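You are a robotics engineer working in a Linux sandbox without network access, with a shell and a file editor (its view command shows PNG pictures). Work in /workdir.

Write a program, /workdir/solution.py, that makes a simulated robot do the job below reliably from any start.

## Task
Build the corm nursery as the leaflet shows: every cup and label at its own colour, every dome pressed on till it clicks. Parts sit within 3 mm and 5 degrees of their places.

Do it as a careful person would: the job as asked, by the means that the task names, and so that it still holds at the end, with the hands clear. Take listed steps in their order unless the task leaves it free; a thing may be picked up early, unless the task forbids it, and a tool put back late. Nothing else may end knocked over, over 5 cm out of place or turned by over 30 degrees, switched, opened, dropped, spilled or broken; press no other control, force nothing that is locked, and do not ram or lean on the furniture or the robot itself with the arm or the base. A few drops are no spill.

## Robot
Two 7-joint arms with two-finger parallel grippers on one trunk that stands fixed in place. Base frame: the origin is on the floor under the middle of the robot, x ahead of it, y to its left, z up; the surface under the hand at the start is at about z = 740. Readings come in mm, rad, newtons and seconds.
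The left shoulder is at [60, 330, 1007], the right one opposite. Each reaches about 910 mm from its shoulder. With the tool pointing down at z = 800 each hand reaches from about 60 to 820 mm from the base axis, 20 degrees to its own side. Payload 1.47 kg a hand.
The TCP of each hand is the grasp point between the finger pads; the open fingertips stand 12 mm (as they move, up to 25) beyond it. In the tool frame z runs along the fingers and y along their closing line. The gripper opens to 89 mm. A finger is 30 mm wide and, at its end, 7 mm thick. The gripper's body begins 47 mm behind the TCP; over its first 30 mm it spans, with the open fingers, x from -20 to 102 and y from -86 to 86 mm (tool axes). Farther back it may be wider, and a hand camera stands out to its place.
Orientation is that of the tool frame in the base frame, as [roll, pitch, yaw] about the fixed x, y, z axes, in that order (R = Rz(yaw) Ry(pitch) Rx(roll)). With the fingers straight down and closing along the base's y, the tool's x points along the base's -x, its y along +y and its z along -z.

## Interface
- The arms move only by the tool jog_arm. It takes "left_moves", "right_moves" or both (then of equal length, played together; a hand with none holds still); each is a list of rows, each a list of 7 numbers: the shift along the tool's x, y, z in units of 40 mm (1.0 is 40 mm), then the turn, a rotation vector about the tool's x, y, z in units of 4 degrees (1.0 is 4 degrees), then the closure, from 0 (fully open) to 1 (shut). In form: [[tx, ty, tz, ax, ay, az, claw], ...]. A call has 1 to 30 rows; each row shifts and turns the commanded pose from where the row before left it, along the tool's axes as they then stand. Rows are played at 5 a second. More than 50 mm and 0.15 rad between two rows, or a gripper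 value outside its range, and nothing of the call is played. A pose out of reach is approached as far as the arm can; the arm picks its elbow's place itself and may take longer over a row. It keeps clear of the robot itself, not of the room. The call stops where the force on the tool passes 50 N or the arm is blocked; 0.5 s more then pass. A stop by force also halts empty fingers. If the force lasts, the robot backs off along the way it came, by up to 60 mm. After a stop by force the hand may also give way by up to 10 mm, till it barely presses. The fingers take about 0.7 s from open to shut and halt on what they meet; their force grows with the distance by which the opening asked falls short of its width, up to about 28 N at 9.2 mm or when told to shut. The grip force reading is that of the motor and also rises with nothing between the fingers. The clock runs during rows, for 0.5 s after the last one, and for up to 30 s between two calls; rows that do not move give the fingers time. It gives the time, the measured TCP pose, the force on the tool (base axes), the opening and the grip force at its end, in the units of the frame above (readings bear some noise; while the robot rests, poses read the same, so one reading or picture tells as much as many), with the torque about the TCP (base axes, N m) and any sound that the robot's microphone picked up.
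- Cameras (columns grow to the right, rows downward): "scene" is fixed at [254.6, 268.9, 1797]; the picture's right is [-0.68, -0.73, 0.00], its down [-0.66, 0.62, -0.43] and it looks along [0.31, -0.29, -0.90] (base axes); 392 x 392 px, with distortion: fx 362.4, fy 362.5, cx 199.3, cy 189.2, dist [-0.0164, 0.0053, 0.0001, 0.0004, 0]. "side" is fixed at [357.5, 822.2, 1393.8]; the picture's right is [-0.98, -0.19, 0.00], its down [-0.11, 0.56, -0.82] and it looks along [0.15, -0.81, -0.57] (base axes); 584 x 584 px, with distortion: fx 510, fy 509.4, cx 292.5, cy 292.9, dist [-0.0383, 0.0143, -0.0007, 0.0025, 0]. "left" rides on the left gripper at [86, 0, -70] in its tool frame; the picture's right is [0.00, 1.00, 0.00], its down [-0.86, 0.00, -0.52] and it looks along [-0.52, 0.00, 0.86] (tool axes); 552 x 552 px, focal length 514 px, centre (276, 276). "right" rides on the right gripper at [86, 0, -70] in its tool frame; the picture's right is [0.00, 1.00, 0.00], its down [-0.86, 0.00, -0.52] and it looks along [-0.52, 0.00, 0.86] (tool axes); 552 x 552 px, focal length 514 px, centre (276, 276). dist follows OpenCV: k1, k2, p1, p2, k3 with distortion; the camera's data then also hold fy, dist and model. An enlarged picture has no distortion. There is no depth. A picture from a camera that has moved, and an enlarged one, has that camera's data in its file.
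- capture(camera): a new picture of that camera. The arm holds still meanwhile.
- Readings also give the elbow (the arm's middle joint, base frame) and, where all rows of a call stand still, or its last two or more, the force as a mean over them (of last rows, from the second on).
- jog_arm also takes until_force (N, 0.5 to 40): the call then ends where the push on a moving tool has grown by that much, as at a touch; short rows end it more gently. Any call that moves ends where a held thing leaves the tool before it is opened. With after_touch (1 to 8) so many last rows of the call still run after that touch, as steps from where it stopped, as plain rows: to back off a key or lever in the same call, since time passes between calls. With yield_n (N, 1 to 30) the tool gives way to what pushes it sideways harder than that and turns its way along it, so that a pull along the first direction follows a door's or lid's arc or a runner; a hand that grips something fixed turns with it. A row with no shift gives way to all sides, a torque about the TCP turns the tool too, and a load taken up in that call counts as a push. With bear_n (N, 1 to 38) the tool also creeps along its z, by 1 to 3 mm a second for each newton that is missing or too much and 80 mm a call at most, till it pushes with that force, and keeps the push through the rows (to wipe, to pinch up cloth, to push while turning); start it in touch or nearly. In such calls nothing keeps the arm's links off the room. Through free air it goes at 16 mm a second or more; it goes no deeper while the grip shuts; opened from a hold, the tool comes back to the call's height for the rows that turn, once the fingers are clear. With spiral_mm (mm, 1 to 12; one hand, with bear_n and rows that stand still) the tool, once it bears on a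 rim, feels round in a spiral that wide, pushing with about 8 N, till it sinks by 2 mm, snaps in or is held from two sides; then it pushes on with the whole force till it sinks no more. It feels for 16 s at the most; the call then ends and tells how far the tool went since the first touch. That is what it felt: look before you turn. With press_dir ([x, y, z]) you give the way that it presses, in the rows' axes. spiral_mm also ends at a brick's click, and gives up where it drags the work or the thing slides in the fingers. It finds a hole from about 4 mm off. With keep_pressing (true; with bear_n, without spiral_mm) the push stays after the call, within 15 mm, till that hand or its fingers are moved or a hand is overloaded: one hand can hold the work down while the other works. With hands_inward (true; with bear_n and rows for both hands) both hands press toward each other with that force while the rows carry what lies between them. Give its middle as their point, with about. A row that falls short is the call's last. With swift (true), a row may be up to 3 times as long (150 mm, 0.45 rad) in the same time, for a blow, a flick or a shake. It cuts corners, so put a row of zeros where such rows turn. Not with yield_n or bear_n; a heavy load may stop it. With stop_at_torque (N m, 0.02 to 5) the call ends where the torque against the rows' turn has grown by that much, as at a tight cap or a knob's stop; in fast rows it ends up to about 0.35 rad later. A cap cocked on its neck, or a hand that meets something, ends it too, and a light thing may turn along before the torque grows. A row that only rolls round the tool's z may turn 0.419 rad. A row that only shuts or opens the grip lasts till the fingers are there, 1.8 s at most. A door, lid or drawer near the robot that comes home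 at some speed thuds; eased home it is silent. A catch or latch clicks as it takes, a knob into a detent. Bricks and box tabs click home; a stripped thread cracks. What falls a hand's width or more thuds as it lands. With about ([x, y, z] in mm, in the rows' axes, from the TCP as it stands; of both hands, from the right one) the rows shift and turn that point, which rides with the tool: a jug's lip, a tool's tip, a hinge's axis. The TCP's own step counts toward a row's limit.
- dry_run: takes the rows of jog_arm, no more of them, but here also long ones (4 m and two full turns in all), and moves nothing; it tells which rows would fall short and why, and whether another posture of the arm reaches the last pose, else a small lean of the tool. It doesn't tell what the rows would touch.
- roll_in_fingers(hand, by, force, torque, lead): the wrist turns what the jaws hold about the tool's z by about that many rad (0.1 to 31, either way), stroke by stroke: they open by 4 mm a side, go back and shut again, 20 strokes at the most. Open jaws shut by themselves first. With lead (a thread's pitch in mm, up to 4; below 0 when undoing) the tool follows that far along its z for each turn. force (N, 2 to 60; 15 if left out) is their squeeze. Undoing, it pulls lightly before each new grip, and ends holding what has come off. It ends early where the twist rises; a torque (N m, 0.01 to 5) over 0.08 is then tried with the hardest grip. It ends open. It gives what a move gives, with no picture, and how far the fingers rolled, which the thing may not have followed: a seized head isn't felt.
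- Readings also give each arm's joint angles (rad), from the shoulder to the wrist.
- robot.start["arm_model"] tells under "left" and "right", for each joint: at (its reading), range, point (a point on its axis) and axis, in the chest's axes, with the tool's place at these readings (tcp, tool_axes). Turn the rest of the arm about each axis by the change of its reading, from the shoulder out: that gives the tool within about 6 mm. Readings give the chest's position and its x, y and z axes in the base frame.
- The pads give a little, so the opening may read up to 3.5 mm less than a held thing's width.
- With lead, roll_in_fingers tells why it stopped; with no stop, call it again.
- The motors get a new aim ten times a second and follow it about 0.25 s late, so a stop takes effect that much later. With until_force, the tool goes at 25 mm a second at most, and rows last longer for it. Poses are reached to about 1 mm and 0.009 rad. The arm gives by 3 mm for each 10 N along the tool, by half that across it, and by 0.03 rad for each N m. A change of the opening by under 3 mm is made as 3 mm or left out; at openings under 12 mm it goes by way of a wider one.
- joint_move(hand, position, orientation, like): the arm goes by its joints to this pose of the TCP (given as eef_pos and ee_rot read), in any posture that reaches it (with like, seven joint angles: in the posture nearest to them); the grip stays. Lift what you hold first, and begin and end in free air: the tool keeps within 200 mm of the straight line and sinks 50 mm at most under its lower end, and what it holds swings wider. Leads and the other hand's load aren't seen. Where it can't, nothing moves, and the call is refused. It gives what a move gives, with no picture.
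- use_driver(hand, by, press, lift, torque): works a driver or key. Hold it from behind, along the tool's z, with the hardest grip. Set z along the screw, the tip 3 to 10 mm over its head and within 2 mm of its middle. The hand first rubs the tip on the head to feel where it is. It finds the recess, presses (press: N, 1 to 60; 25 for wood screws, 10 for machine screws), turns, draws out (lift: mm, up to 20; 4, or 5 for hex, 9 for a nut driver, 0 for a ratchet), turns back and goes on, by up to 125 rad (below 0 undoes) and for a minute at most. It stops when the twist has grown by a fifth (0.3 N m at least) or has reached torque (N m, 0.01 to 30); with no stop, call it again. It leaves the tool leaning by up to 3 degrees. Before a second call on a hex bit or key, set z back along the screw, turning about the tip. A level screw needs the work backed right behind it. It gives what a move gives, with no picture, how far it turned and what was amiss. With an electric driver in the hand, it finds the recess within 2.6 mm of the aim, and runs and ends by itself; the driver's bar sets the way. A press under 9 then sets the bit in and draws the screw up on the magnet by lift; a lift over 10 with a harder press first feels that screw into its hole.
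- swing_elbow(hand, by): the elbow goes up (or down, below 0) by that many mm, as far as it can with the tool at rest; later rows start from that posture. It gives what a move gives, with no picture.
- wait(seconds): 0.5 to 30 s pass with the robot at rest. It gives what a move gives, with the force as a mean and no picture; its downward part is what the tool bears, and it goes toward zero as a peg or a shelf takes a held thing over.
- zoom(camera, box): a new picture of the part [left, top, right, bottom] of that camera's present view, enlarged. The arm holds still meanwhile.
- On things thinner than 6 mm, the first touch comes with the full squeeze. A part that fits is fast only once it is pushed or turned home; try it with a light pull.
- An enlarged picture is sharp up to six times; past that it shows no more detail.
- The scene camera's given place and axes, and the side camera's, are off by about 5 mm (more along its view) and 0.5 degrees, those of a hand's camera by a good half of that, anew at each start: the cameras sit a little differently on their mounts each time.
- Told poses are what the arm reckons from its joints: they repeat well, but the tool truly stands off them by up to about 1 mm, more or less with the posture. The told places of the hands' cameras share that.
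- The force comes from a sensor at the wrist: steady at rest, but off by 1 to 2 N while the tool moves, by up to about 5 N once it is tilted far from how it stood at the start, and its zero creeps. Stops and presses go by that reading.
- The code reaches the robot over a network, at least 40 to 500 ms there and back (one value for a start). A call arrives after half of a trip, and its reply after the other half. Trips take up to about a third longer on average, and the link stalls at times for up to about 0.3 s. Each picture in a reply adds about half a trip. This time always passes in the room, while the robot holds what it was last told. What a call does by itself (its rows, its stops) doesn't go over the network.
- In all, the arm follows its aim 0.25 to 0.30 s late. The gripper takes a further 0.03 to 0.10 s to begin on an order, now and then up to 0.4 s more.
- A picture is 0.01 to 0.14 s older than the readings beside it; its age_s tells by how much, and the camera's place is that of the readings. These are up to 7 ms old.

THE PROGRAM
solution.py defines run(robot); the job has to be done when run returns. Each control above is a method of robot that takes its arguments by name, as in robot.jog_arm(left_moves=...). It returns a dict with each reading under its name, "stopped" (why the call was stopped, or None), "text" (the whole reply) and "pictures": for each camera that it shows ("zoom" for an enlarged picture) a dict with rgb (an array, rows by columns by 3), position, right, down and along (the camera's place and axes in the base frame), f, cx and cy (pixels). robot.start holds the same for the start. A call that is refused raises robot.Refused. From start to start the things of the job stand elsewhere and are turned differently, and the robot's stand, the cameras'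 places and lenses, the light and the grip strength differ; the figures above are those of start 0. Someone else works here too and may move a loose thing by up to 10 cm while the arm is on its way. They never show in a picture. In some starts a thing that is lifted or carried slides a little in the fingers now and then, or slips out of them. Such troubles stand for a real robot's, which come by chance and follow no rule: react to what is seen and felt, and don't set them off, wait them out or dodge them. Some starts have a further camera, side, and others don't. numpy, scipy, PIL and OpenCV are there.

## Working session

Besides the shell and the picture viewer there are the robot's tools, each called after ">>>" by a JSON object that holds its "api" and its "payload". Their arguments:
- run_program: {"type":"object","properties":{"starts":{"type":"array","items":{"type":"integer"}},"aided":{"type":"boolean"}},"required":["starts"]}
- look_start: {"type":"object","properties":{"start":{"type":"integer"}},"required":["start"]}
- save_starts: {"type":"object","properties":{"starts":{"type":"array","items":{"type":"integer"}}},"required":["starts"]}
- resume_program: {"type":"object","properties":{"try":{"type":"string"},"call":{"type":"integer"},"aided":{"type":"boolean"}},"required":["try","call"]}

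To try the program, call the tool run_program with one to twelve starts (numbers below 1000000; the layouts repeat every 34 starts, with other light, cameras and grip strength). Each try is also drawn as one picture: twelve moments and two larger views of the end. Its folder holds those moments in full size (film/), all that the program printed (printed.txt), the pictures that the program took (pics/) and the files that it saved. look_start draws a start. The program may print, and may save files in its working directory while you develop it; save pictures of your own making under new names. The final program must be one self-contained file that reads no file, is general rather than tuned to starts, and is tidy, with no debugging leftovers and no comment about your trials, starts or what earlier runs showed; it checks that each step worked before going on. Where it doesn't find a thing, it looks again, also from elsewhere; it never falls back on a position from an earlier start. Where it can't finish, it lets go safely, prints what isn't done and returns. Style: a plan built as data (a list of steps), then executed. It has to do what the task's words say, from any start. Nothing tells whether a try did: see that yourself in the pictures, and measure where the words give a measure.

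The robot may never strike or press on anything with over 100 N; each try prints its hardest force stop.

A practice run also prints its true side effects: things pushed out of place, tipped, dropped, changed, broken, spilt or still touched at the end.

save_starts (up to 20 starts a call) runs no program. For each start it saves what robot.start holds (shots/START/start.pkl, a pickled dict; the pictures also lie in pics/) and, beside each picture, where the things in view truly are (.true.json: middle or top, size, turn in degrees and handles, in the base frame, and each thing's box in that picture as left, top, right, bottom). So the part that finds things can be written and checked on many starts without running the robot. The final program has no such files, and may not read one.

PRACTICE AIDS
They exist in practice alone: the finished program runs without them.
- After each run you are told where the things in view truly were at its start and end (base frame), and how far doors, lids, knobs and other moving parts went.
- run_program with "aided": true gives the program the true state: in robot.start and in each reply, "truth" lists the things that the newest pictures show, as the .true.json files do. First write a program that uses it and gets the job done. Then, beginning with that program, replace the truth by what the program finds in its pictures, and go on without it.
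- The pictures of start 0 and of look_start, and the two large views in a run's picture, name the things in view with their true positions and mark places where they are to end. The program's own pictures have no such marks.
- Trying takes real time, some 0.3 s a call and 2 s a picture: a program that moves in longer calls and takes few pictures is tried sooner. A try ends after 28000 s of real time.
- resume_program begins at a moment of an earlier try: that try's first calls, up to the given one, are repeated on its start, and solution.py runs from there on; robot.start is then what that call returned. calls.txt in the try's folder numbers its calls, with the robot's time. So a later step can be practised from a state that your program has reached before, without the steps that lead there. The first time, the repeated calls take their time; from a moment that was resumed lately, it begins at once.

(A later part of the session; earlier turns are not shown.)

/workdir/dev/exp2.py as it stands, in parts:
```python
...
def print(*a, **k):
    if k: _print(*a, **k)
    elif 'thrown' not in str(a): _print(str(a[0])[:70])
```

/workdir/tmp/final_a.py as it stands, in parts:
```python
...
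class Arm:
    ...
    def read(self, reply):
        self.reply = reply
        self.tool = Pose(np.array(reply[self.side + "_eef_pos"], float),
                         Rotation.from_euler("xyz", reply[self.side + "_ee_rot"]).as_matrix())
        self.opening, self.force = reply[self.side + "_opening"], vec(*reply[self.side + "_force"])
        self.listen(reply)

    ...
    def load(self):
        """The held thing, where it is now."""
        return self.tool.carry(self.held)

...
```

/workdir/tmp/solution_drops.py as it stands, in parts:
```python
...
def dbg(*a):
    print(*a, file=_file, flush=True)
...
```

```bash
cd /workdir; python3 -c "
import pickle,numpy as np
np.set_printoptions(precision=1,suppress=True)
s=pickle.load(open('shots/0/start.pkl','rb'))
m=s['arm_model']['left']
for k,v in m.items(): print(k, np.array(v) if k!='axis' else np.round(v,2))
"; ls start0/pics; for r in runs/04[0-9]_* runs/050_*; do if [ -f $r/dbg.txt ]; then n=$(grep -c DETOUR $r/dbg.txt); [ $n -gt 0 ] && echo $r $(grep DETOUR $r/dbg.txt | sed 's/.*cost//' | cut -c1-170 | tr '\n' '|'); fi; done
```

```text
at [ 1.1 -0.2 -0.5  1.9 -0.1  1.4 -2.6]
range [[-3.1  3.1]
 [-2.   2.1]
 [-3.1  3.1]
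 [-0.1  3.2]
 [-3.1  3.1]
 [-1.7  3.1]
 [-3.1  3.1]]
point [[ 60.  330.    0. ]
 [ 60.  330.    0. ]
 [ 32.7 378.8 287.6]
 [ 77.5 352.9 296.3]
 [378.9 172.8 304. ]
 [378.9 172.8 304. ]
 [443.4 132.4 207.1]]
axis [[ 0.   0.  -1. ]
 [ 0.9  0.5  0. ]
 [ 0.1 -0.2 -1. ]
 [ 0.5  0.8 -0.1]
 [-0.8  0.5  0.2]
 [ 0.5  0.8 -0. ]
 [-0.   0.   1. ]]
slides [False False False False False False False]
tcp [443.5 132.2  57.3]
tool_axes [[-1.  0. -0.]
 [ 0.  1. -0.]
 [ 0. -0. -1.]]
000_left.json
000_left.png
000_right.json
000_right.png
000_scene.json
000_scene.png
000_side.json
000_side.png
runs/042_start82 46.1 (579.9 306.1 755.6 yaw 85.8 lean 72.9) pick (582.9 346.9 779.1 yaw 85.8 lean 22.9) DETOUR rel 50 low 20 gap 18 aside 0.0|
runs/043_start85 80.3 (506.8 355.2 742.0 yaw -54.2 lean 90.3) pick (452.7 316.0 769.4 yaw 35.4 lean 30.3) DETOUR rel 60 low 42 gap 18 aside 0.0| 82.2 (507.3 357.8 741.7 yaw -73.9 lean 89.8) pick (443.3 339.2 769.3 yaw -164.2 lean 29.8) DETOUR rel 60 low 42 gap 18 aside 0.0| 80.9 (421.6 200.4 742.3 yaw -134.8 lean 90.2) pick (374.4 247.6 769.6 yaw -44.0 lean 30.3) DETOUR rel 60 low 42 gap 18 aside 0.0| 81.0 (420.7 160.3 741.9 yaw -134.5 lean 90.2) pick (373.3 207.3 769.7 yaw 136.3 lean 30.2) DETOUR rel 60 low 42 gap 18 aside 0.0|
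runs/043_start86 46.1 (662.2 456.9 748.0 yaw 97.3 lean 0.0) pick (662.8 451.7 834.1 yaw -82.7 lean 20.0) DETOUR rel 20 low 58 gap 18 aside 0|
runs/043_start88 81.0 (711.4 286.3 740.0 yaw -67.5 lean 0.0) pick (699.4 299.4 796.5 yaw -47.5 lean 40.0) DETOUR rel 40 low 29.5 gap 8 aside -9|
runs/044_start93 125.2 (732.3 -33.4 765.3 yaw -146.9 lean 90.5) pick (808.0 25.4 778.1 yaw 38.1 lean 31.3) DETOUR rel 100 low 85.0 gap 18 aside 0.0| 145.3 (732.3 -35.3 765.4 yaw -145.8 lean 90.4) pick (806.8 24.9 778.3 yaw 39.3 lean 31.3) DETOUR rel 100 low 85.0 gap 18 aside 0.0|
runs/045_start93 78.2 (732.3 -33.3 765.3 yaw -146.9 lean 90.6) pick (757.9 -16.7 777.8 yaw 33.1 lean 19.4) DETOUR rel 110 low 24 gap 18 aside 0.0| 46.3 (680.0 -39.8 765.1 yaw 113.0 lean 90.3) pick (699.5 -85.9 775.3 yaw -67.0 lean 40.3) DETOUR rel 50 low 24 gap 18 aside 0.0|
runs/046_start35 47.4 (535.4 -15.9 798.7 yaw 72.6 lean 120.6) pick (521.6 -59.7 786.4 yaw -107.4 lean 50.6) DETOUR rel 70 low 24 gap 18 aside 0.0|
runs/046_start40 60.0 (612.5 129.9 826.6 yaw 121.1 lean 114.1) pick (639.1 81.3 821.5 yaw -56.8 lean 35.4) DETOUR rel 80 low 36 gap 18 aside 0.0| 82.4 (609.6 126.5 828.8 yaw 126.0 lean 115.5) pick (637.1 92.5 821.9 yaw -50.5 lean 10.8) DETOUR rel 110 low 36 gap 8 aside 0.0| 46.8 (545.7 289.0 764.8 yaw 6.9 lean 89.6) pick (648.9 301.4 781.3 yaw 6.9 lean 9.6) DETOUR rel 80 low 85.0 gap 18 aside 0.0| 77.4 (593.7 56.5 805.5 yaw 39.1 lean 89.8) pick (637.6 89.1 818.9 yaw 40.8 lean 13.9) DETOUR rel 80 low 36 gap 18 aside 0.0| 90.8 (815.9 159.4 765.3 yaw 113.1 lean 90.0) pick (824.9 120.9 778.2 yaw -66.9 lean 30.0) DETOUR rel 90 low 24 gap 18 aside 0.0| 45.8 (560.0 -388.6 758.7 yaw -130.5 lean 49.0) pick (553.6 -396.1 781.0 yaw 49.5 lean 1.0) DETOUR rel 50 low -4 gap 18 aside 0.0| 82.7 (648.6 332.2 741.4 yaw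 -25.7 lean 89.7) pick (629.2 291.5 766.4 yaw -113.8 lean 60.3) DETOUR rel 150 low 58 gap 18 aside 0.0| 56.9 (639.6 360.0 741.7 yaw -145.9 lean 89.9) pick (591.5 431.1 766.5 yaw -54.0 lean 59.9) DETOUR rel 30 low 58 gap 18 aside 0.0| 78.5 (635.1 354.1 741.6 yaw -139.4 lean 89.8) pick (584.7 413.0 768.2 yaw -48.5 lean 49.8) DETOUR rel 40 low 50 gap 18 aside 0.0| 79.6 (680.5 339.6 741.9 yaw -179.7 lean 90.1) pick (680.5 406.3 769.6 yaw 91.0 lean 30.1) DETOUR rel 60 low 42 gap 18 aside 0.0| 52.4 (699.1 299.1 741.8 yaw 179.7 lean 89.9) pick (699.6 368.8 766.4 yaw -88.8 lean 59.9) DETOUR rel 30 low 42 gap 18 aside 0.0|
runs/046_start51 51.5 (183.3 10.3 765.8 yaw 118.0 lean 90.2) pick (232.2 -81.7 781.2 yaw -62.0 lean 10.2) DETOUR rel 80 low 85.0 gap 18 aside 0.0|
runs/046_start54 47.0 (469.0 -217.4 765.6 yaw 83.4 lean 90.7) pick (461.8 -279.2 775.3 yaw -96.6 lean 40.7) DETOUR rel 50 low 36 gap 18 aside 0.0| 77.4 (453.7 375.8 773.3 yaw -80.1 lean 113.7) pick (388.6 364.5 767.2 yaw 9.9 lean 53.7) DETOUR rel 60 low 42 gap 18 aside 0.0| 83.4 (453.5 375.7 773.9 yaw -80.2 lean 114.0) pick (388.5 364.3 767.2 yaw 10.0 lean 54.0) DETOUR rel 60 low 42 gap 18 aside 0.0| 89.4 (453.5 375.7 773.4 yaw -80.2 lean 113.8) pick (388.4 364.4 767.3 yaw 10.3 lean 53.8) DETOUR rel 60 low 42 gap 18 aside 0.0| 95.4 (453.7 375.8 773.5 yaw -80.2 lean 113.8) pick (388.6 364.5 767.2 yaw 9.9 lean 53.8) DETOUR rel 60 low 42 gap 18 aside 0.0|
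runs/047_start95 46.5 (524.6 59.9 756.0 yaw -22.7 lean 72.8) pick (558.0 45.9 780.6 yaw -22.7 lean 2.8) DETOUR rel 70 low 20 gap 18 aside 0.0|
runs/047_start97 77.6 (801.3 -57.9 780.7 yaw -121.3 lean 131.0) pick (799.1 -61.5 787.5 yaw 58.7 lean 39.0) DETOUR rel 170 low 12 gap 18 aside 0.0| 47.8 (704.1 -140.0 780.4 yaw 93.6 lean 130.3) pick (705.3 -159.8 782.8 yaw -86.4 lean 50.3) DETOUR rel 80 low -4 gap 18 aside 0.0| 51.5 (859.5 314.4 766.6 yaw -70.7 lean 91.3) pick (835.6 372.0 777.9 yaw 93.0 lean 45.2) DETOUR rel 50 low 36 gap 18 aside 0.0|
runs/047_start98 48.7 (640.5 14.4 764.9 yaw 152.6 lean 90.5) pick (688.1 -12.9 777.6 yaw -25.6 lean 14.5) DETOUR rel 80 low 36 gap 18 aside 0.0| 96.2 (942.0 -379.8 765.7 yaw 54.6 lean 90.2) pick (875.2 -460.1 779.0 yaw -120.4 lean 31.5) DETOUR rel 80 low 85.0 gap 18 aside 0.0| 98.2 (941.8 -379.5 766.2 yaw 54.6 lean 90.5) pick (872.1 -465.6 778.0 yaw 70.7 lean 41.8) DETOUR rel 60 low 85.0 gap 18 aside 0.0| 45.4 (500.8 -327.4 763.9 yaw 174.2 lean 90.2) pick (562.5 -333.7 774.1 yaw -5.8 lean 40.2) DETOUR rel 50 low 36 gap 18 aside 0.0| 116.2 (941.7 -379.7 765.8 yaw 54.9 lean 91.1) pick (875.2 -460.5 777.6 yaw -120.1 lean 31.8) DETOUR rel 80 low 85.0 gap 18 aside 0.0| 116.2 (941.7 -379.7 765.8 yaw 54.9 lean 91.1) pick (875.2 -460.5 777.6 yaw -120.1 lean 31.8) DETOUR rel 80 low 85.0 gap 18 aside 0.0| 118.8 (941.9 -379.6 765.8 yaw 54.7 lean 90.7) pick (872.4 -465.9 778.0 yaw 70.9 lean 42.0) DETOUR rel 60 low 85.0 gap 18 aside 0.0| 136.2 (942.1 -379.6 765.1 yaw 54.4 lean 90.1) pick (875.1 -459.7 778.6 yaw -120.6 lean 31.5) DETOUR rel 80 low 85.0 gap 18 aside 0.0| 138.5 (941.8 -379.5 765.9 yaw 54.7 lean 90.6) pick (872.3 -465.8 778.0 yaw 70.9 lean 41.8) DETOUR rel 60 low 85.0 gap 18 aside 0.0| 156.2 (941.9 -379.5 765.8 yaw 54.5 lean 90.0)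 pick (875.0 -459.7 779.4 yaw -120.4 lean 31.5) DETOUR rel 80 low 85.0 gap 18 aside 0.0| 158.1 (942.0 -379.4 766.2 yaw 54.7 lean 90.4) pick (872.4 -465.6 778.0 yaw 70.8 lean 41.7) DETOUR rel 60 low 85.0 gap 18 aside 0.0| 176.2 (942.3 -379.4 765.3 yaw -125.5 lean 90.0) pick (875.4 -459.6 779.0 yaw -120.5 lean 31.5) DETOUR rel 80 low 85.0 gap 18 aside 0.0| 177.9 (942.0 -379.5 765.6 yaw 54.5 lean 90.0) pick (872.2 -465.5 778.0 yaw 70.7 lean 41.4) DETOUR rel 60 low 85.0 gap 18 aside 0.0| 196.2 (941.8 -379.4 766.2 yaw 54.7 lean 90.6) pick (875.1 -459.9 778.8 yaw -120.3 lean 31.7) DETOUR rel 80 low 85.0 gap 18 aside 0.0| 200.9 (941.4 -379.2 767.2 yaw 55.1 lean 91.8) pick (872.2 -466.0 775.9 yaw 71.4 lean 42.8) DETOUR rel 60 low 85.0 gap 8 aside 0.0| 216.2 (942.0 -379.6 765.5 yaw -125.7 lean 89.6) pick (875.0 -459.5 779.9 yaw -120.6 lean 31.3) DETOUR rel 80 low 85.0 gap 18 aside 0.0| 218.6 (942.0 -379.5 765.6 yaw 54.8 lean 90.5) pick (872.6 -465.8 778.0 yaw 71.0 lean 41.8) DETOUR rel 60 low 85.0 gap 18 aside 0.0| 236.2 (942.1 -379.6 765.1 yaw -125.6 lean 89.7) pick (875.2 -459.6 779.3 yaw -120.6 lean 31.4) DETOUR rel 80 low 85.0 gap 18 aside 0.0| 238.1 (941.8 -379.3 766.7 yaw 54.7 lean 90.7) pick (872.1 -465.5 778.0 yaw 70.8 lean 41.9) DETOUR rel 60 low 85.0 gap 18 aside 0.0| 256.2 (941.8 -379.6 766.5 yaw 54.7 lean 90.6) pick (875.1 -460.0 779.1 yaw -120.3 lean 31.7) DETOUR rel 80 low 85.0 gap 18 aside 0.0| 258.2 (942.0 -379.4 765.9 yaw 54.6 lean 90.4) pick (872.4 -465.6 778.0 yaw 70.8 lean 41.7) DETOUR rel 60 low 85.0 gap 18 aside 0.0| 276.2 (942.0 -379.4 766.3 yaw 54.6 lean 90.8) pick (875.1 -459.8 778.5 yaw -120.4 lean 31.7) DETOUR rel 80 low 85.0 gap 18 aside 0.0| 278.1 (942.0 -379.4 765.6 yaw 54.5 lean 90.2) pick (872.2 -465.5 778.0 yaw 70.7 lean 41.5) DETOUR rel 60 low 85.0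 gap 18 aside 0.0| 296.2 (941.8 -379.5 766.4 yaw 54.8 lean 91.0) pick (875.2 -460.1 778.3 yaw -120.2 lean 31.8) DETOUR rel 80 low 85.0 gap 18 aside 0.0| 298.4 (941.9 -379.6 766.1 yaw 54.6 lean 90.6) pick (872.2 -465.7 778.0 yaw 70.8 lean 41.9) DETOUR rel 60 low 85.0 gap 18 aside 0.0| 316.2 (942.1 -379.5 765.8 yaw -125.6 lean 89.8) pick (875.1 -459.6 779.7 yaw -120.5 lean 31.4) DETOUR rel 80 low 85.0 gap 18 aside 0.0| 318.2 (942.1 -379.4 765.5 yaw 54.5 lean 90.1) pick (872.2 -465.4 778.0 yaw 70.6 lean 41.5) DETOUR rel 60 low 85.0 gap 18 aside 0.0| 336.2 (941.8 -379.5 766.0 yaw 54.8 lean 91.1) pick (875.2 -460.2 777.6 yaw -120.1 lean 31.9) DETOUR rel 80 low 85.0 gap 18 aside 0.0| 338.3 (942.0 -379.5 765.5 yaw 54.5 lean 90.2) pick (872.2 -465.5 778.0 yaw 70.7 lean 41.6) DETOUR rel 60 low 85.0 gap 18 aside 0.0| 356.2 (941.8 -379.4 766.5 yaw 54.7 lean 90.9) pick (875.1 -460.0 778.5 yaw -120.2 lean 31.8) DETOUR rel 80 low 85.0 gap 18 aside 0.0| 357.7 (942.2 -379.7 765.3 yaw -125.7 lean 89.8) pick (872.2 -465.4 778.0 yaw 70.4 lean 41.2) DETOUR rel 60 low 85.0 gap 18 aside 0.0| 376.2 (941.9 -379.5 766.1 yaw 54.7 lean 90.6) pick (875.2 -460.0 778.6 yaw -120.3 lean 31.7) DETOUR rel 80 low 85.0 gap 18 aside 0.0| 378.6 (941.9 -379.4 765.5 yaw 54.8 lean 90.4) pick (872.4 -465.8 778.0 yaw 70.9 lean 41.7) DETOUR rel 60 low 85.0 gap 18 aside 0.0| 396.2 (941.8 -379.3 766.3 yaw 54.9 lean 91.3) pick (875.3 -460.1 777.6 yaw -120.1 lean 31.9) DETOUR rel 80 low 85.0 gap 18 aside 0.0| 398.5 (942.0 -379.5 765.7 yaw 54.6 lean 90.4) pick (872.4 -465.6 778.0 yaw 70.8 lean 41.7) DETOUR rel 60 low 85.0 gap 18 aside 0.0| 416.2 (941.9 -379.6 765.9 yaw 54.6 lean 90.3) pick (875.1 -460.0 779.0 yaw -120.4 lean 31.6) DETOUR rel 80 low 85.0 gap 18 aside 0.0| 418.7 (941.9 -379.5 765.3 yaw 54.7 lean 90.4) pick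 (872.4 -465.8 778.0 yaw 70.9 lean 41.7) DETOUR rel 60 low 85.0 gap 18 aside 0.0| 436.2 (942.1 -379.3 766.2 yaw 54.6 lean 90.3) pick (875.3 -459.6 779.3 yaw -120.4 lean 31.6) DETOUR rel 80 low 85.0 gap 18 aside 0.0| 438.5 (941.9 -379.4 765.9 yaw 54.7 lean 90.5) pick (872.4 -465.7 778.0 yaw 70.9 lean 41.8) DETOUR rel 60 low 85.0 gap 18 aside 0.0| 456.2 (941.8 -379.4 765.9 yaw 54.8 lean 90.9) pick (875.3 -460.1 778.0 yaw -120.2 lean 31.8) DETOUR rel 80 low 85.0 gap 18 aside 0.0| 457.9 (942.0 -379.5 765.6 yaw -125.5 lean 90.0) pick (872.2 -465.4 778.0 yaw 70.6 lean 41.4) DETOUR rel 60 low 85.0 gap 18 aside 0.0| 476.2 (942.2 -379.8 765.2 yaw -125.8 lean 89.5) pick (875.0 -459.6 779.7 yaw -120.8 lean 31.3) DETOUR rel 80 low 85.0 gap 18 aside 0.0| 478.2 (942.2 -379.6 765.5 yaw 54.5 lean 90.1) pick (872.3 -465.6 778.0 yaw 70.6 lean 41.5) DETOUR rel 60 low 85.0 gap 18 aside 0.0|
runs/048_start101 61.5 (806.0 -138.9 767.3 yaw -41.5 lean 93.7) pick (778.3 -114.4 776.7 yaw -41.5 lean 33.7) DETOUR rel 60 low 12 gap 18 aside 0.0|
runs/048_start102 51.7 (627.3 -338.0 780.6 yaw 58.8 lean 130.5) pick (619.9 -359.2 778.7 yaw -121.2 lean 44.4) DETOUR rel 90 low 3 gap 18 aside 0.0| 56.7 (453.0 200.1 740.7 yaw -46.3 lean 89.3) pick (397.2 146.4 768.6 yaw 41.9 lean 49.3) DETOUR rel 40 low 50 gap 18 aside 0.0|
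runs/048_start104 54.2 (528.5 307.4 742.8 yaw -50.4 lean 90.6) pick (477.1 264.7 769.5 yaw 39.0 lean 30.6) DETOUR rel 60 low 42 gap 18 aside 0.0|
runs/048_start106 45.9 (508.2 253.8 755.9 yaw 85.7 lean 73.1) pick (511.5 296.7 776.1 yaw 85.7 lean 43.1) DETOUR rel 30 low 20 gap 18 aside 0.0|
runs/050_start105 46.2 (397.8 38.1 773.7 yaw 144.3 lean 35.5) pick (347.9 74.0 869.4 yaw -35.7 lean 15.5) DETOUR rel 20 low 85.0 gap 18 aside 0| 45.0 (400.1 180.6 740.0 yaw 164.1 lean 0.0) pick (402.9 180.3 852.2 yaw -5.9 lean 10.0) DETOUR rel 10 low 85.0 gap 18 aside 0| 45.0 (400.2 179.8 740.0 yaw 164.2 lean 0.0) pick (402.9 179.5 852.2 yaw -5.8 lean 10.0) DETOUR rel 10 low 85.0 gap 18 aside 0|
runs/050_start76 47.0 (329.9 -41.8 763.9 yaw -30.3 lean 89.6) pick (366.7 -63.3 777.6 yaw -30.3 lean 9.6) DETOUR rel 80 low 24 gap 18 aside 0.0|
runs/050_start99 46.4 (790.7 419.8 765.8 yaw -26.7 lean 90.4) pick (747.5 441.6 777.2 yaw -26.7 lean 30.4) DETOUR rel 60 low 24 gap 18 aside 0.0|
```

```bash
cd /workdir; sed -n 726p runs/050_start76/dbg.txt | rev | cut -c1-80 | rev; cat > tmp/fk.py <<'EOF'
import pickle, numpy as np, re, glob
from scipy.spatial.transform import Rotation
np.set_printoptions(precision=0,suppress=True)
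s=pickle.load(open('/workdir/shots/0/start.pkl','rb'))
def fk(side,q):
    m=s['arm_model'][side]; P=np.array(m['point'],float); A=np.array(m['axis'],float); tcp=np.array(m['tcp'],float); ax=np.array(m['tool_axes'],float)
    pts=np.vstack([P,tcp]); 
    for i in range(7):
        R=Rotation.from_rotvec(A[i]/np.linalg.norm(A[i])*(q[i]-m['at'][i])).as_matrix()
        o=pts[i].copy()
        pts[i:]=(pts[i:]-o)@R.T+o; A[i:]=A[i:]@R.T; ax=ax@R.T
    return pts+np.array(s['chest position']),ax
if __name__=='__main__':
    import sys
    q=[float(x) for x in sys.argv[2:]]
    print(*fk(sys.argv[1],q),sep='\n')
EOF
python3 - <<'EOF'
import re,glob
l=open('/workdir/runs/050_start76/dbg.txt').read().split('\n')[725]
q=re.findall(r'\[([-0-9. ]+)\]$',l)[0]
import os; os.system('python3 /workdir/tmp/fk.py left '+q)
EOF
tail -5 runs/049_start108/calls.txt | cut -c1-300; grep -n "blocked" runs/049_start108/calls.txt | head -3 | cut -c1-400
```

```text
[[  60.  330. 1007.]
 [  60.  330. 1007.]
 [ 287.  234. 1165.]
 [ 300.  201. 1127.]
 [ 245.   65.  808.]
 [ 245.   65.  808.]
 [ 313.  -24.  859.]
 [ 366. -162.  834.]]
[[-0. -0.  1.]
 [-1. -0. -0.]
 [ 0. -1. -0.]]
1200 2856.7 s jog_arm
1201 2858.3 s jog_arm
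1202 2860.8 s jog_arm
1203 2864.5 s joint_move
1204 2866.5 s jog_armbash: rev: command not found
bash: rev: command not found
```

View /workdir/runs/050_start76/film.png

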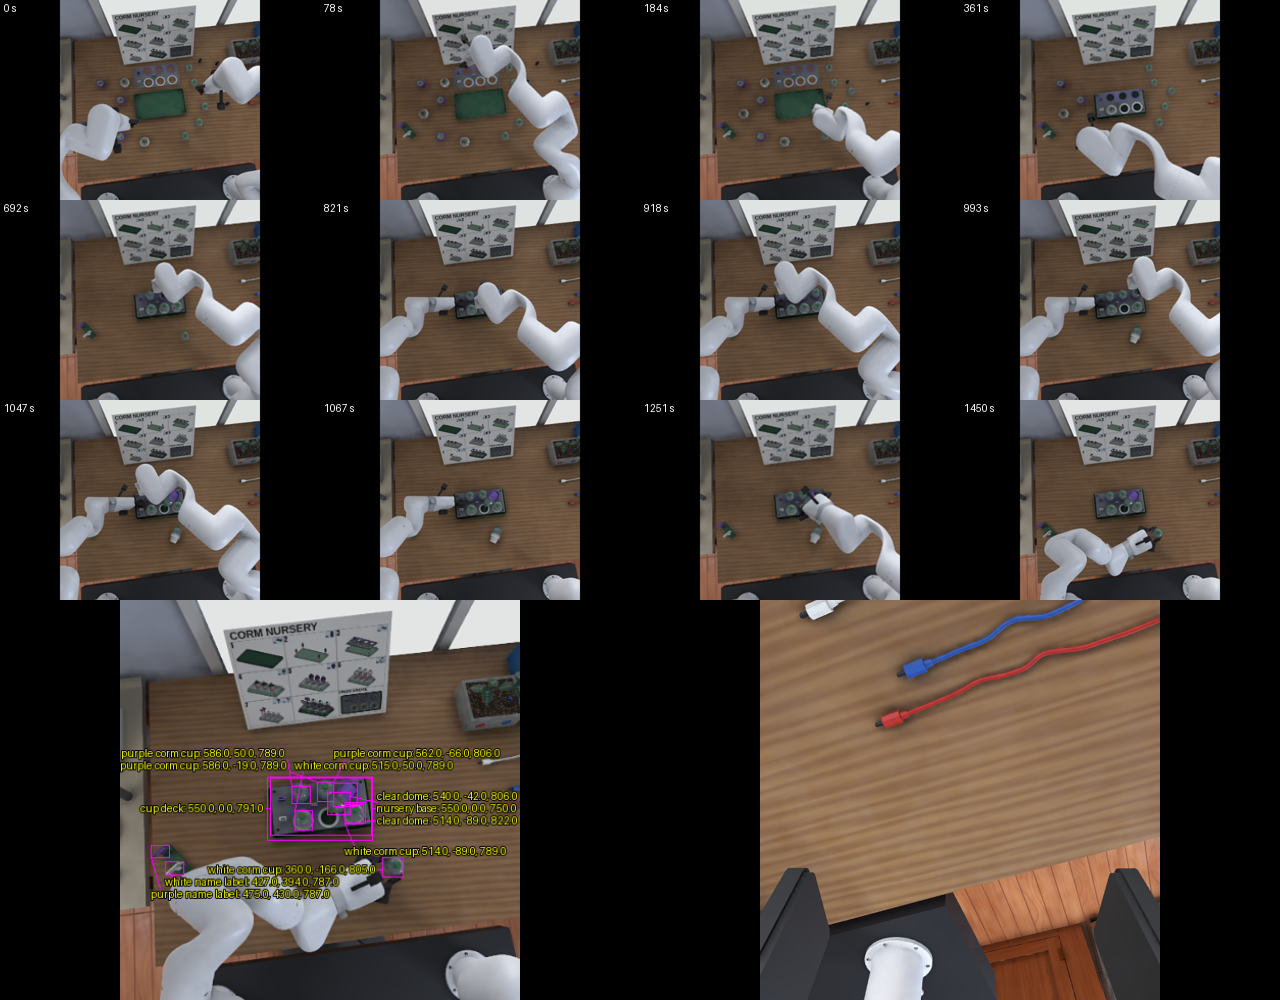

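```bash
cd /workdir; cat dev/exp2.py; grep -n "CUPS\|press_home\|snap\|pop" runs/050_start76/dbg.txt | cut -c1-200 | head -80
```

```text
# ---- experiment: how the deck is held during press / release cycles
TRIES = 12
_plan = build_plan
def build_plan(): return [s for s in _plan() if s.kind != 'label']
EXP = dict(n=0, last=None, stats=Counter(), variant='in18')
VARIANTS = dict(in18=(((-88, 0, 180),), 18), edge18=(((121, 0, 0), (-121, 0, 180)), 18), none=((), 0), in8=(((-88, 0, 180),), 8))
def variant(name):
    global DECK_EDGES
    EXP['variant'] = name; DECK_EDGES = VARIANTS[name][0]
variant('in18')
def moved_things(b):
    r = b.arms[0].robot.capture(camera='scene'); b.arms[0].listen(r); EXP['t'] = r.get('t') or max(a.reply['t'] for a in b.arms)
    now = [(t['name'], np.array(t['centre'], float), t['yaw']) for t in r['truth'] if 'corm' in t['name'] or 'dome' in t['name']]
    last, EXP['last'], out = EXP['last'], now, []
    for name, c, yaw in now if last else ():
        old = min((o for o in last if o[0] == name), key=lambda o: np.linalg.norm(o[1] - c), default=None)
        if old is None or (np.linalg.norm(c - old[1]) > 30 and 'dome' in name): continue
        if np.linalg.norm(c - old[1]) > 2.5 or abs(wrap(yaw - old[2])) > 1.5:
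            out.append((name[:6], b.base.local(c).round().astype(int).tolist(), round(float(np.linalg.norm(c - old[1]))), round(wrap(yaw - old[2]))))
    return out
def quick(arm):
    outward = unit((arm.tool.place - arm.shoulder) * (1, 1, 0))
    first = arm.aim.moved(arm.push[2] * (GIVE * UP + SPRAWL * outward) + SIDE_GIVE * arm.push * (1, 1, 0))
    arm.play([first.moved(UP * 2), first.moved(UP * 22)] + [first.moved(UP * 22)] * 4)
_steady = Builder.steady
def steady(self, helper, step):
    _steady(self, helper, step)
    if helper.post:
        f = VARIANTS[EXP['variant']][1]
        for push in (8, 13, f, f) if f > 10 else (f, f): helper.lean(push, 0.6)
        dbg('HELPER', EXP['variant'], helper.side, self.base.local(helper.tool.point((0, 0, tip_depth(0)))).round(), helper.push.round(1))
Builder.steady = steady
_ease = Arm.ease_off
def ease_off(self):
    b = EXP['b']; a = moved_things(b); _ease(self); c = moved_things(b)
    dbg('SLOW', EXP['variant'], self.side, 'helped' if self.mate.post else 'alone', 'before', a, 'release', c)
Arm.ease_off = ease_off
def choose_presser(self, step):
    EXP['b'] = self
    arms = sorted(self.arms, key=lambda arm: (not arm.mate.post, -arm.sign * self.base.axes[1, 0]))
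    if not any(a.post for a in self.arms): self.steady(arms[0].mate, step)
    for arm in arms:
        if not arm.post and (pose := self.pressing_pose(arm, step)[1]): return arm, pose
    return None, None
_press_home = Builder.press_home
def press_home(self, step):
    if self.choose_presser(step)[0] is None:
        self.use(None); was = EXP['variant']; variant('none'); _press_home(self, step); variant(was)
    else: _press_home(self, step)
Builder.choose_presser, Builder.press_home = choose_presser, press_home
Builder.press_loose = lambda self, step: None
_sign_off = Builder.sign_off
ORDER = ['in18', 'edge18', 'in8', 'in18', 'none', 'edge18', 'in8', 'none']
def late(b): return max(a.reply['t'] for a in b.arms) > 2000
def sign_off(self, step):
    presses = [s for s in self.plan if s.action == 'press_home']
    EXP['last'] = None; moved_things(self)
    while EXP['n'] < 96 and not late(self):
        n = EXP['n']; EXP['n'] += 1
        s, v = presses[n % 6], ORDER[n // 12]
        if v != EXP['variant']: self.use(None); variant(v)
        arm, pose = self.choose_presser(s)
        if arm is None: continue
        self.use(arm, helped=True); arm.claw = 1.0
        v = v if arm.mate.post else 'none'
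        pose = self.seat(s).carry(pose)
        self.travel(arm, pose.moved(UP * 4))
        arm.lower(PRESSING_GAP + 12, 1.0, 3.0)
        for push in (8, 18): arm.lean(push)
        quick(arm)
        c = moved_things(self)
        dbg('CYCLE', n, v, 'dome', n % 6, 'helper', arm.reply[arm.mate.side + '_force'], 'moved', c)
        if c:
            arm.play([arm.aim] * 15); d = moved_things(self); dbg('   later', d)
            if any(abs(m[1][2] - 49) > 3 for m in d + c if m[0] != 'clear ') and self.inspect(): raise Trouble('thrown')
Builder.sign_off = sign_off
_scan = Builder.scan
def scan(self):
    if late(self): raise SystemError('late')
    _scan(self)
Builder.scan = scan
Builder.stand_down = lambda self, refusal: None
_print = print
def print(*a, **k):
    if k: _print(*a, **k)
    elif 'thrown' not in str(a): _print(str(a[0])[:70])
423:press_home ['dome on white cup 1 pressed till it clicks']
435:    t784 7r  (515.1 48.6 873.5 yaw 9.7 lean 1.3) off [ 4.1  3.4 15.5] F [0.9, 0.5, 17.9] op 0.0 ['heard: snap'][0.7 0.5 0.0 1.7 -0.0 1.0 0.5]
446:   CUPS 0 0 -144 | 0 0 102 | 0 0 -36 | 0 0 -155 | 0 0 -48 | 0 0 113
447:press_home ['dome on white cup 2 pressed till it clicks']
458:    t820 5r  (514.0 -21.6 873.4 yaw -0.1 lean 1.2) off [ 4.1  2.7 14.6] F [0.4, 0.8, 18.7] op 0.0 ['heard: snap'][0.6 0.3 -0.0 1.9 0.0 0.9 0.6]
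470:   CUPS 0 0 -144 | 0 0 102 | 0 0 -36 | 0 0 -155 | 0 0 -48 | 0 0 113
471:press_home ['dome on white cup 3 pressed till it clicks']
482:    t858 6r  (513.5 -91.1 873.4 yaw -0.6 lean 1.0) off [ 5.7  2.7 15.1] F [0.2, 0.3, 20.4] op 0.0 ['heard: snap'][0.5 0.2 -0.0 2.0 0.0 0.9 0.5]
493:   CUPS 0 0 -144 | 0 0 102 | 0 0 -36 | 0 0 -155 | 0 0 -48 | 0 0 113
494:press_home ['dome on purple cup 1 pressed till it clicks']
505:    t895 7r  (586.0 47.9 873.5 yaw 10.1 lean 1.4) off [ 4.1  3.3 16.9] F [2.3, 1.0, 18.4] op 0.0 ['heard: snap'][0.6 0.7 0.0 1.4 -0.0 1.1 0.5]
517:   CUPS 0 0 -144 | 0 0 102 | 0 0 -36 | 0 0 -155 | 0 0 -48 | 0 0 113
518:press_home ['dome on purple cup 2 pressed till it clicks']
529:    t934 7r  (586.2 -22.3 873.3 yaw -0.2 lean 1.4) off [ 4.2  2.5 16.1] F [1.8, 1.0, 18.6] op 0.0 ['heard: snap'][0.5 0.5 -0.0 1.6 0.0 1.0 0.5]
541:   CUPS 0 0 -146 | 0 0 100 | 0 0 -31 | 0 0 -171 | -24 90 60 | 0 0 124
542:press_home ['dome on purple cup 3 pressed till it clicks']
553:    t973 6r  (585.0 -92.0 873.3 yaw -0.2 lean 1.0) off [ 5.3  2.  14.9] F [1.0, 0.1, 18.7] op 0.0 ['heard: snap'][0.5 0.4 -0.0 1.7 0.0 0.9 0.4]
564:   CUPS 0 0 -146 | 0 0 100 | 0 0 -31 | 0 0 -171 | -24 90 60 | 0 0 124
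```

```bash
cd /workdir; sed -n 518,545p runs/050_start76/dbg.txt | cut -c1-330; grep -h "SLOW" runs/050_*/dbg.txt | grep -v "before \[\] release \[\]" | cut -c1-400 | head -30; grep -h -A1 "CYCLE" runs/050_*/dbg.txt | grep -v "moved \[\]" | grep "CYCLE\|later" | cut -c1-420
```

```text
press_home ['dome on purple cup 2 pressed till it clicks']
  look 75 right (581.0 -21.7 916.8 yaw -0.2 lean 0.3) q[0.5 0.5 -0.0 1.5 0.0 1.1 0.5]
    fit v75 deck (551.8 -1.1 777.0 yaw -90.2 lean 0.0) d [0.3 0.2 0. ] r [0. 0. 0.] m 0.67
    fit v75 dome (587.6 -20.2 795.2 yaw -90.2 lean 0.0) d [0.4 0.  1.2] r [ 0. -0. -0.] m 0.80
    t926 16r unti3.0 (587.4 -21.5 874.8 yaw -0.2 lean 0.1) off [-0.1  0.   9.4] F [-0.2, -0.3, 0.9] op 0.0 ['touch']
    t928 7r  (586.9 -21.9 874.7 yaw -0.2 lean 0.4) off [1.  0.6 4.2] F [0.4, 0.2, 4.9] op 0.0 
    t928 lean 8.0 (586.9 -21.9 874.7 yaw -0.2 lean 0.4) push [0.3 0.2 5. ]
    t930 8r  (586.1 -22.0 874.5 yaw -0.2 lean 0.8) off [1.9 1.4 9.6] F [0.9, 0.0, 11.8] op 0.0 
    t930 lean 14.0 (586.1 -22.0 874.5 yaw -0.2 lean 0.8) push [ 0.8  0.  11.9]
    t932 6r  (586.0 -22.4 874.2 yaw -0.2 lean 1.1) off [ 2.6  1.7 13.1] F [-0.2, 0.0, 15.6] op 0.0 
    t932 lean 18.0 (586.0 -22.4 874.2 yaw -0.2 lean 1.1) push [-0.3  0.  15.7]
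    t934 7r  (586.2 -22.3 873.3 yaw -0.2 lean 1.4) off [ 4.2  2.5 16.1] F [1.8, 1.0, 18.6] op 0.0 ['heard: snap'][0.5 0.5 -0.0 1.6 0.0 1.0 0.5]
    t934 lean 22.0 (586.2 -22.3 873.3 yaw -0.2 lean 1.4) push [ 1.7  1.  18.7]
    t937 12r  (586.9 -21.9 873.5 yaw -0.2 lean 0.7) off [ 2.2  1.4 10.5] F [-0.9, -1.1, 12.8] op 0.0 
    t937 lean 9.4 (586.9 -21.9 873.5 yaw -0.2 lean 0.7) push [-1.  -1.1 12.9]
    t940 11r  (587.0 -21.9 873.5 yaw -0.2 lean 0.5) off [1.5 1.1 6.4] F [-0.3, -0.1, 7.8] op 0.0 
    t940 lean 6.2 (587.0 -21.9 873.5 yaw -0.2 lean 0.5) push [-0.4 -0.1  7.9]
    t943 lean 3.4 (587.3 -21.7 873.6 yaw -0.2 lean 0.2) push [-1.  -0.8  4.6]
    t946 lean 1.6 (586.8 -22.0 873.6 yaw -0.2 lean 0.3) push [0.8 0.4 2.7]
    t949 lean 0.6 (586.9 -21.9 873.6 yaw -0.2 lean 0.1) push [ 0.1 -0.1  2.4]
    t951 lean 0.4 (587.9 -21.8 874.2 yaw -0.2 lean 0.1) push [ 0.1 -0.1 -0.1]
    t953 lean -1.6 (588.9 -22.1 875.4 yaw -0.2 lean 0.1) push [0.2 0.  0. ]
SLOW in18 right helped before [] release [('white ', [59, -191, 25], 159, -145), ('white ', [89, -37, 49], 1, -16), ('white ', [-51, -37, 49], 0, 11), ('purple', [90, 35, 49], 1, -2), ('purple', [20, 34, 49], 1, -2), ('purple', [-50, 34, 49], 2, 5), ('clear ', [89, -37, 82], 1, -16)]
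   CUPS 0 0 -146 | 0 0 100 | 0 0 -31 | 0 0 -171 | -24 90 60 | 0 0 124
press_home ['dome on purple cup 3 pressed till it clicks']
  look 76 right (582.3 -91.1 917.2 yaw -0.2 lean 0.1) q[0.5 0.4 -0.0 1.7 0.0 1.1 0.4]
    fit v76 deck (550.0 -1.1 777.0 yaw -90.2 lean 0.0) d [-0.5 -0.   0. ] r [-0. -0. -0.] m 0.79
    fit v76 dome (585.8 -91.6 794.9 yaw -90.2 lean 0.2) d [0.7 0.2 0.9] r [ 0.1 -0.1 -0. ] m 0.71
SLOW in18 right helped before [] release [('white ', [-49, -36, 49], 1, -3)]
SLOW in18 left alone before [('white ', [-187, -37, 36], 134, 20), ('clear ', [-24, -257, 15], 6, -8)] release []
SLOW in18 left alone before [('white ', [-284, -93, 25], 241, 47), ('white ', [24, -41, 48], 6, -114), ('white ', [-51, -40, 63], 13, 32), ('purple', [91, 36, 49], 3, 19), ('purple', [21, 36, 49], 5, 4), ('clear ', [91, 36, 82], 2, 19)] release [('white ', [22, -37, 49], 5, -2), ('white ', [-49, -41, 63], 2, 2), ('purple', [90, 35, 49], 1, 2), ('clear ', [90, 35, 82], 1, 2)]
SLOW in18 left alone before [('white ', [21, -37, 49], 6, -1)] release []
SLOW in18 right helped before [] release [('white ', [59, -191, 25], 159, -145), ('white ', [89, -37, 49], 1, -16), ('white ', [-51, -37, 49], 0, 11), ('purple', [90, 35, 49], 1, -2), ('purple', [20, 34, 49], 1, -2), ('purple', [-50, 34, 49], 2, 5), ('clear ', [89, -37, 82], 1, -16)]
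SLOW in18 right helped before [] release [('white ', [90, -37, 49], 1, -3), ('purple', [18, 36, 49], 2, -8), ('purple', [-51, 36, 49], 1, 3), ('clear ', [18, 36, 82], 2, -8), ('clear ', [-51, 36, 82], 1, 4)]
SLOW in18 left alone before [('white ', [19, -37, 49], 0, -3), ('white ', [-51, -38, 49], 1, 20), ('white ', [289, -76, 25], 205, 8), ('purple', [101, 40, 62], 15, 45), ('purple', [19, 35, 49], 3, 22), ('purple', [-46, 47, 62], 1, 3), ('clear ', [19, 35, 82], 4, 23), ('clear ', [-39, 66, 88], 2, 4)] release []
SLOW edge18 left alone before [('white ', [20, -38, 49], 1, -2), ('white ', [-49, -38, 49], 1, 69), ('purple', [91, 34, 49], 1, 24), ('purple', [20, 35, 49], 3, 68), ('purple', [-293, 323, 25], 380, -88), ('clear ', [20, 35, 82], 3, 68)] release []
SLOW edge18 right alone before [('purple', [-50, 37, 49], 69, 130)] release []
SLOW edge18 right helped before [('purple', [90, 35, 49], 1, -2)] release []
CYCLE 0 in18 dome 0 helper [-0.7, 0.6, 0.0] moved [('white ', [-49, -38, 49], 0, 2)]
   later []
CYCLE 2 in18 dome 2 helper [-0.5, 0.5, 0.0] moved [('white ', [90, -39, 49], 1, -8)]
   later []
CYCLE 5 in18 dome 5 helper [-0.3, 0.7, -0.3] moved [('white ', [18, -38, 51], 3, 28), ('white ', [-50, -39, 50], 2, 3), ('white ', [89, -38, 50], 1, 3), ('purple', [256, 366, 25], 372, 171), ('purple', [19, 39, 56], 9, -23), ('purple', [-51, 34, 49], 0, 41), ('clear ', [18, 49, 87], 16, -23)]
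   later [('white ', [-57, -50, 62], 18, 23), ('white ', [89, -39, 49], 1, -12), ('purple', [366, 539, 25], 204, -178), ('purple', [18, 33, 49], 9, -2), ('clear ', [18, 33, 82], 17, -2)]
CYCLE 2 in18 dome 2 helper [0.6, 0.8, 0.4] moved [('white ', [88, -38, 50], 2, -8), ('white ', [19, -38, 49], 1, -4), ('white ', [-52, -38, 53], 5, 79), ('purple', [94, 32, 56], 8, -5), ('purple', [20, 34, 49], 1, -2), ('purple', [-50, 33, 50], 2, -20), ('clear ', [103, 29, 87], 14, -5), ('clear ', [19, -38, 82], 1, -5)]
CYCLE 2 in18 dome 2 helper [0.1, 0.8, -0.3] moved [('white ', [19, -39, 50], 2, 77), ('white ', [64, -466, 25], 431, -131), ('purple', [88, 36, 51], 4, -53), ('purple', [19, 34, 49], 2, -3), ('purple', [-51, 35, 49], 1, -3), ('clear ', [19, 34, 82], 2, -3), ('clear ', [-51, 35, 82], 1, -2)]
   later [('white ', [66, -468, 25], 3, 0), ('purple', [90, 34, 49], 3, 0)]
CYCLE 3 in18 dome 3 helper [-0.2, -0.4, 0.4] moved [('white ', [20, -38, 51], 2, 25), ('white ', [92, -37, 50], 2, -4), ('purple', [21, 34, 49], 2, -21), ('purple', [-49, 33, 49], 3, -3), ('clear ', [21, 34, 82], 2, -22), ('clear ', [-49, 33, 82], 3, -3)]
CYCLE 5 in18 dome 5 helper [0.7, -0.6, -0.1] moved [('purple', [19, 35, 49], 1, -11)]
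   later []
CYCLE 6 in18 dome 0 helper [0.7, -0.5, -0.1] moved [('white ', [19, -37, 49], 1, 58), ('white ', [-51, -37, 50], 1, -30), ('purple', [81, 25, 62], 18, -36), ('purple', [19, 35, 49], 0, -34), ('purple', [-51, 35, 49], 1, -2), ('clear ', [-51, 35, 82], 1, -2)]
CYCLE 3 in18 dome 3 helper [0.1, 0.9, 0.0] moved [('purple', [66, 11, 66], 39, 17), ('purple', [-51, 36, 49], 1, -3)]
   later [('purple', [65, 12, 66], 1, -9)]
CYCLE 0 in18 dome 0 helper [0.4, -2.1, -3.2] moved [('white ', [19, -38, 49], 1, -31), ('white ', [-50, -37, 49], 1, -15), ('white ', [89, -35, 54], 5, 41), ('purple', [89, 35, 49], 1, -3), ('purple', [20, 34, 49], 2, -49), ('purple', [-47, 47, 62], 17, 0), ('clear ', [20, 34, 82], 2, -49)]
CYCLE 0 in18 dome 0 helper [0.6, 0.3, -0.1] moved [('white ', [90, -38, 49], 1, 6), ('white ', [21, -39, 50], 2, -16), ('white ', [-50, -37, 49], 1, 10), ('purple', [90, 33, 50], 2, 29), ('purple', [20, 35, 52], 3, 0), ('purple', [-49, 33, 49], 3, 25), ('clear ', [17, 35, 84], 5, 0), ('clear ', [-48, 33, 82], 4, 24)]
   later [('white ', [91, -37, 49], 1, -56), ('white ', [-51, -37, 51], 2, 18), ('purple', [20, 34, 49], 3, 16), ('clear ', [20, 34, 82], 4, 17), ('clear ', [-50, 35, 82], 3, -1)]
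CYCLE 1 in18 dome 1 helper [0.6, 0.2, 0.0] moved [('white ', [-49, -38, 49], 3, 2)]
   later []
CYCLE 18 edge18 dome 0 helper [0.4, -0.3, -0.3] moved [('white ', [92, -37, 49], 1, -4), ('white ', [20, -37, 49], 0, 2), ('white ', [-51, -37, 50], 1, -18), ('purple', [92, 34, 51], 2, 3), ('purple', [21, 35, 52], 3, -64), ('purple', [-49, 34, 49], 1, 5), ('clear ', [19, 36, 84], 2, -64)]
CYCLE 24 in8 dome 0 helper [-0.1, -0.2, 0.7] moved [('white ', [-49, -38, 49], 0, -3)]
   later []
```

```bash
cd /workdir; grep -h "HELPER\|CYCLE" runs/050_start110/dbg.txt runs/050_start51/dbg.txt runs/050_start98/dbg.txt | cut -c1-110 | head -70; grep -n "HELPER" -B14 runs/050_start76/dbg.txt | cut -c1-200 | head -40
```

```text
HELPER in18 left [-85.  -1.  48.] [-1.2  0.6 20.3]
CYCLE 0 in18 dome 0 helper [0.6, 0.8, 0.4] moved []
CYCLE 1 in18 dome 1 helper [0.5, 0.6, 0.2] moved []
CYCLE 2 in18 dome 2 helper [0.6, 0.8, 0.4] moved [('white ', [88, -38, 50], 2, -8), ('white ', [19, -38, 49], 
HELPER in18 left [-85.  -1.  48.] [ 1.3 -0.4 17.5]
CYCLE 0 in18 dome 0 helper [0.1, 0.7, -0.1] moved []
CYCLE 1 in18 dome 1 helper [0.0, 0.9, -0.3] moved []
CYCLE 2 in18 dome 2 helper [0.1, 0.8, -0.3] moved [('white ', [19, -39, 50], 2, 77), ('white ', [64, -466, 25]
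HELPER in18 left [-85.   0.  48.] [-0.6  0.4 17.8]
CYCLE 0 in18 dome 0 helper [0.4, -2.1, -3.2] moved [('white ', [19, -38, 49], 1, -31), ('white ', [-50, -37, 4
408-  look 70 left (588.5 -89.1 907.3 yaw -9.8 lean 0.4) q[0.7 0.8 -0.0 1.0 0.0 1.3 0.5]
409-    fit v70 dome (587.4 -89.8 794.3 yaw -90.1 lean 0.4) d [ 0.6 -0.2  0.3] r [-0.  -0.4 -0. ] m 0.76
410-steady ['dome on white cup 1 pressed till it clicks']
411-    t753 10r unti3.0 (551.9 107.9 803.8 yaw -0.1 lean 60.1) off [ 0.2  1.  -0.1] F [0.0, 0.6, -0.2] op 0.0 
412-    t756 10r bear4.0 keepTrue (552.2 107.7 800.7 yaw -0.2 lean 60.1) off [ 0.5  0.8 -3.2] F [-2.0, 1.7, 4.3] op 0.0 
413-   steadies [('left', '(552.2 107.7 800.7 yaw -0.2 lean 60.1)', '[-0.1 0.6 0.2 2.0 1.3 1.0 -0.9]')]
414-    t758 7r  (552.0 107.7 800.6 yaw -0.1 lean 60.2) off [1.9 0.  4.8] F [0.3, 0.9, 7.0] op 0.0 
415-    t758 lean 8.0 (552.0 107.7 800.6 yaw -0.1 lean 60.2) push [0.6 0.1 7.1]
416-    t760 9r  (552.0 107.8 800.4 yaw -0.2 lean 60.5) off [ 2.9 -0.5  8.3] F [-0.5, 0.6, 13.9] op 0.0 
417-    t760 lean 13.0 (552.0 107.8 800.4 yaw -0.2 lean 60.5) push [-0.2 -0.2 14. ]
418-    t762 7r  (552.0 107.8 800.3 yaw -0.3 lean 60.6) off [ 3.8 -0.8 10.6] F [-2.1, 1.5, 18.0] op 0.0 
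419-    t762 lean 18.0 (552.0 107.8 800.3 yaw -0.3 lean 60.6) push [-1.8  0.7 18.1]
420-    t764 4r  (551.9 107.8 800.4 yaw -0.2 lean 60.6) off [ 4.6 -1.1 10.7] F [-0.3, 0.7, 17.2] op 0.0 
421-    t764 lean 18.0 (551.9 107.8 800.4 yaw -0.2 lean 60.6) push [ 0.  -0.1 17.3]
422:HELPER in18 left [-85.   0.  48.] [ 0.  -0.1 17.3]
```

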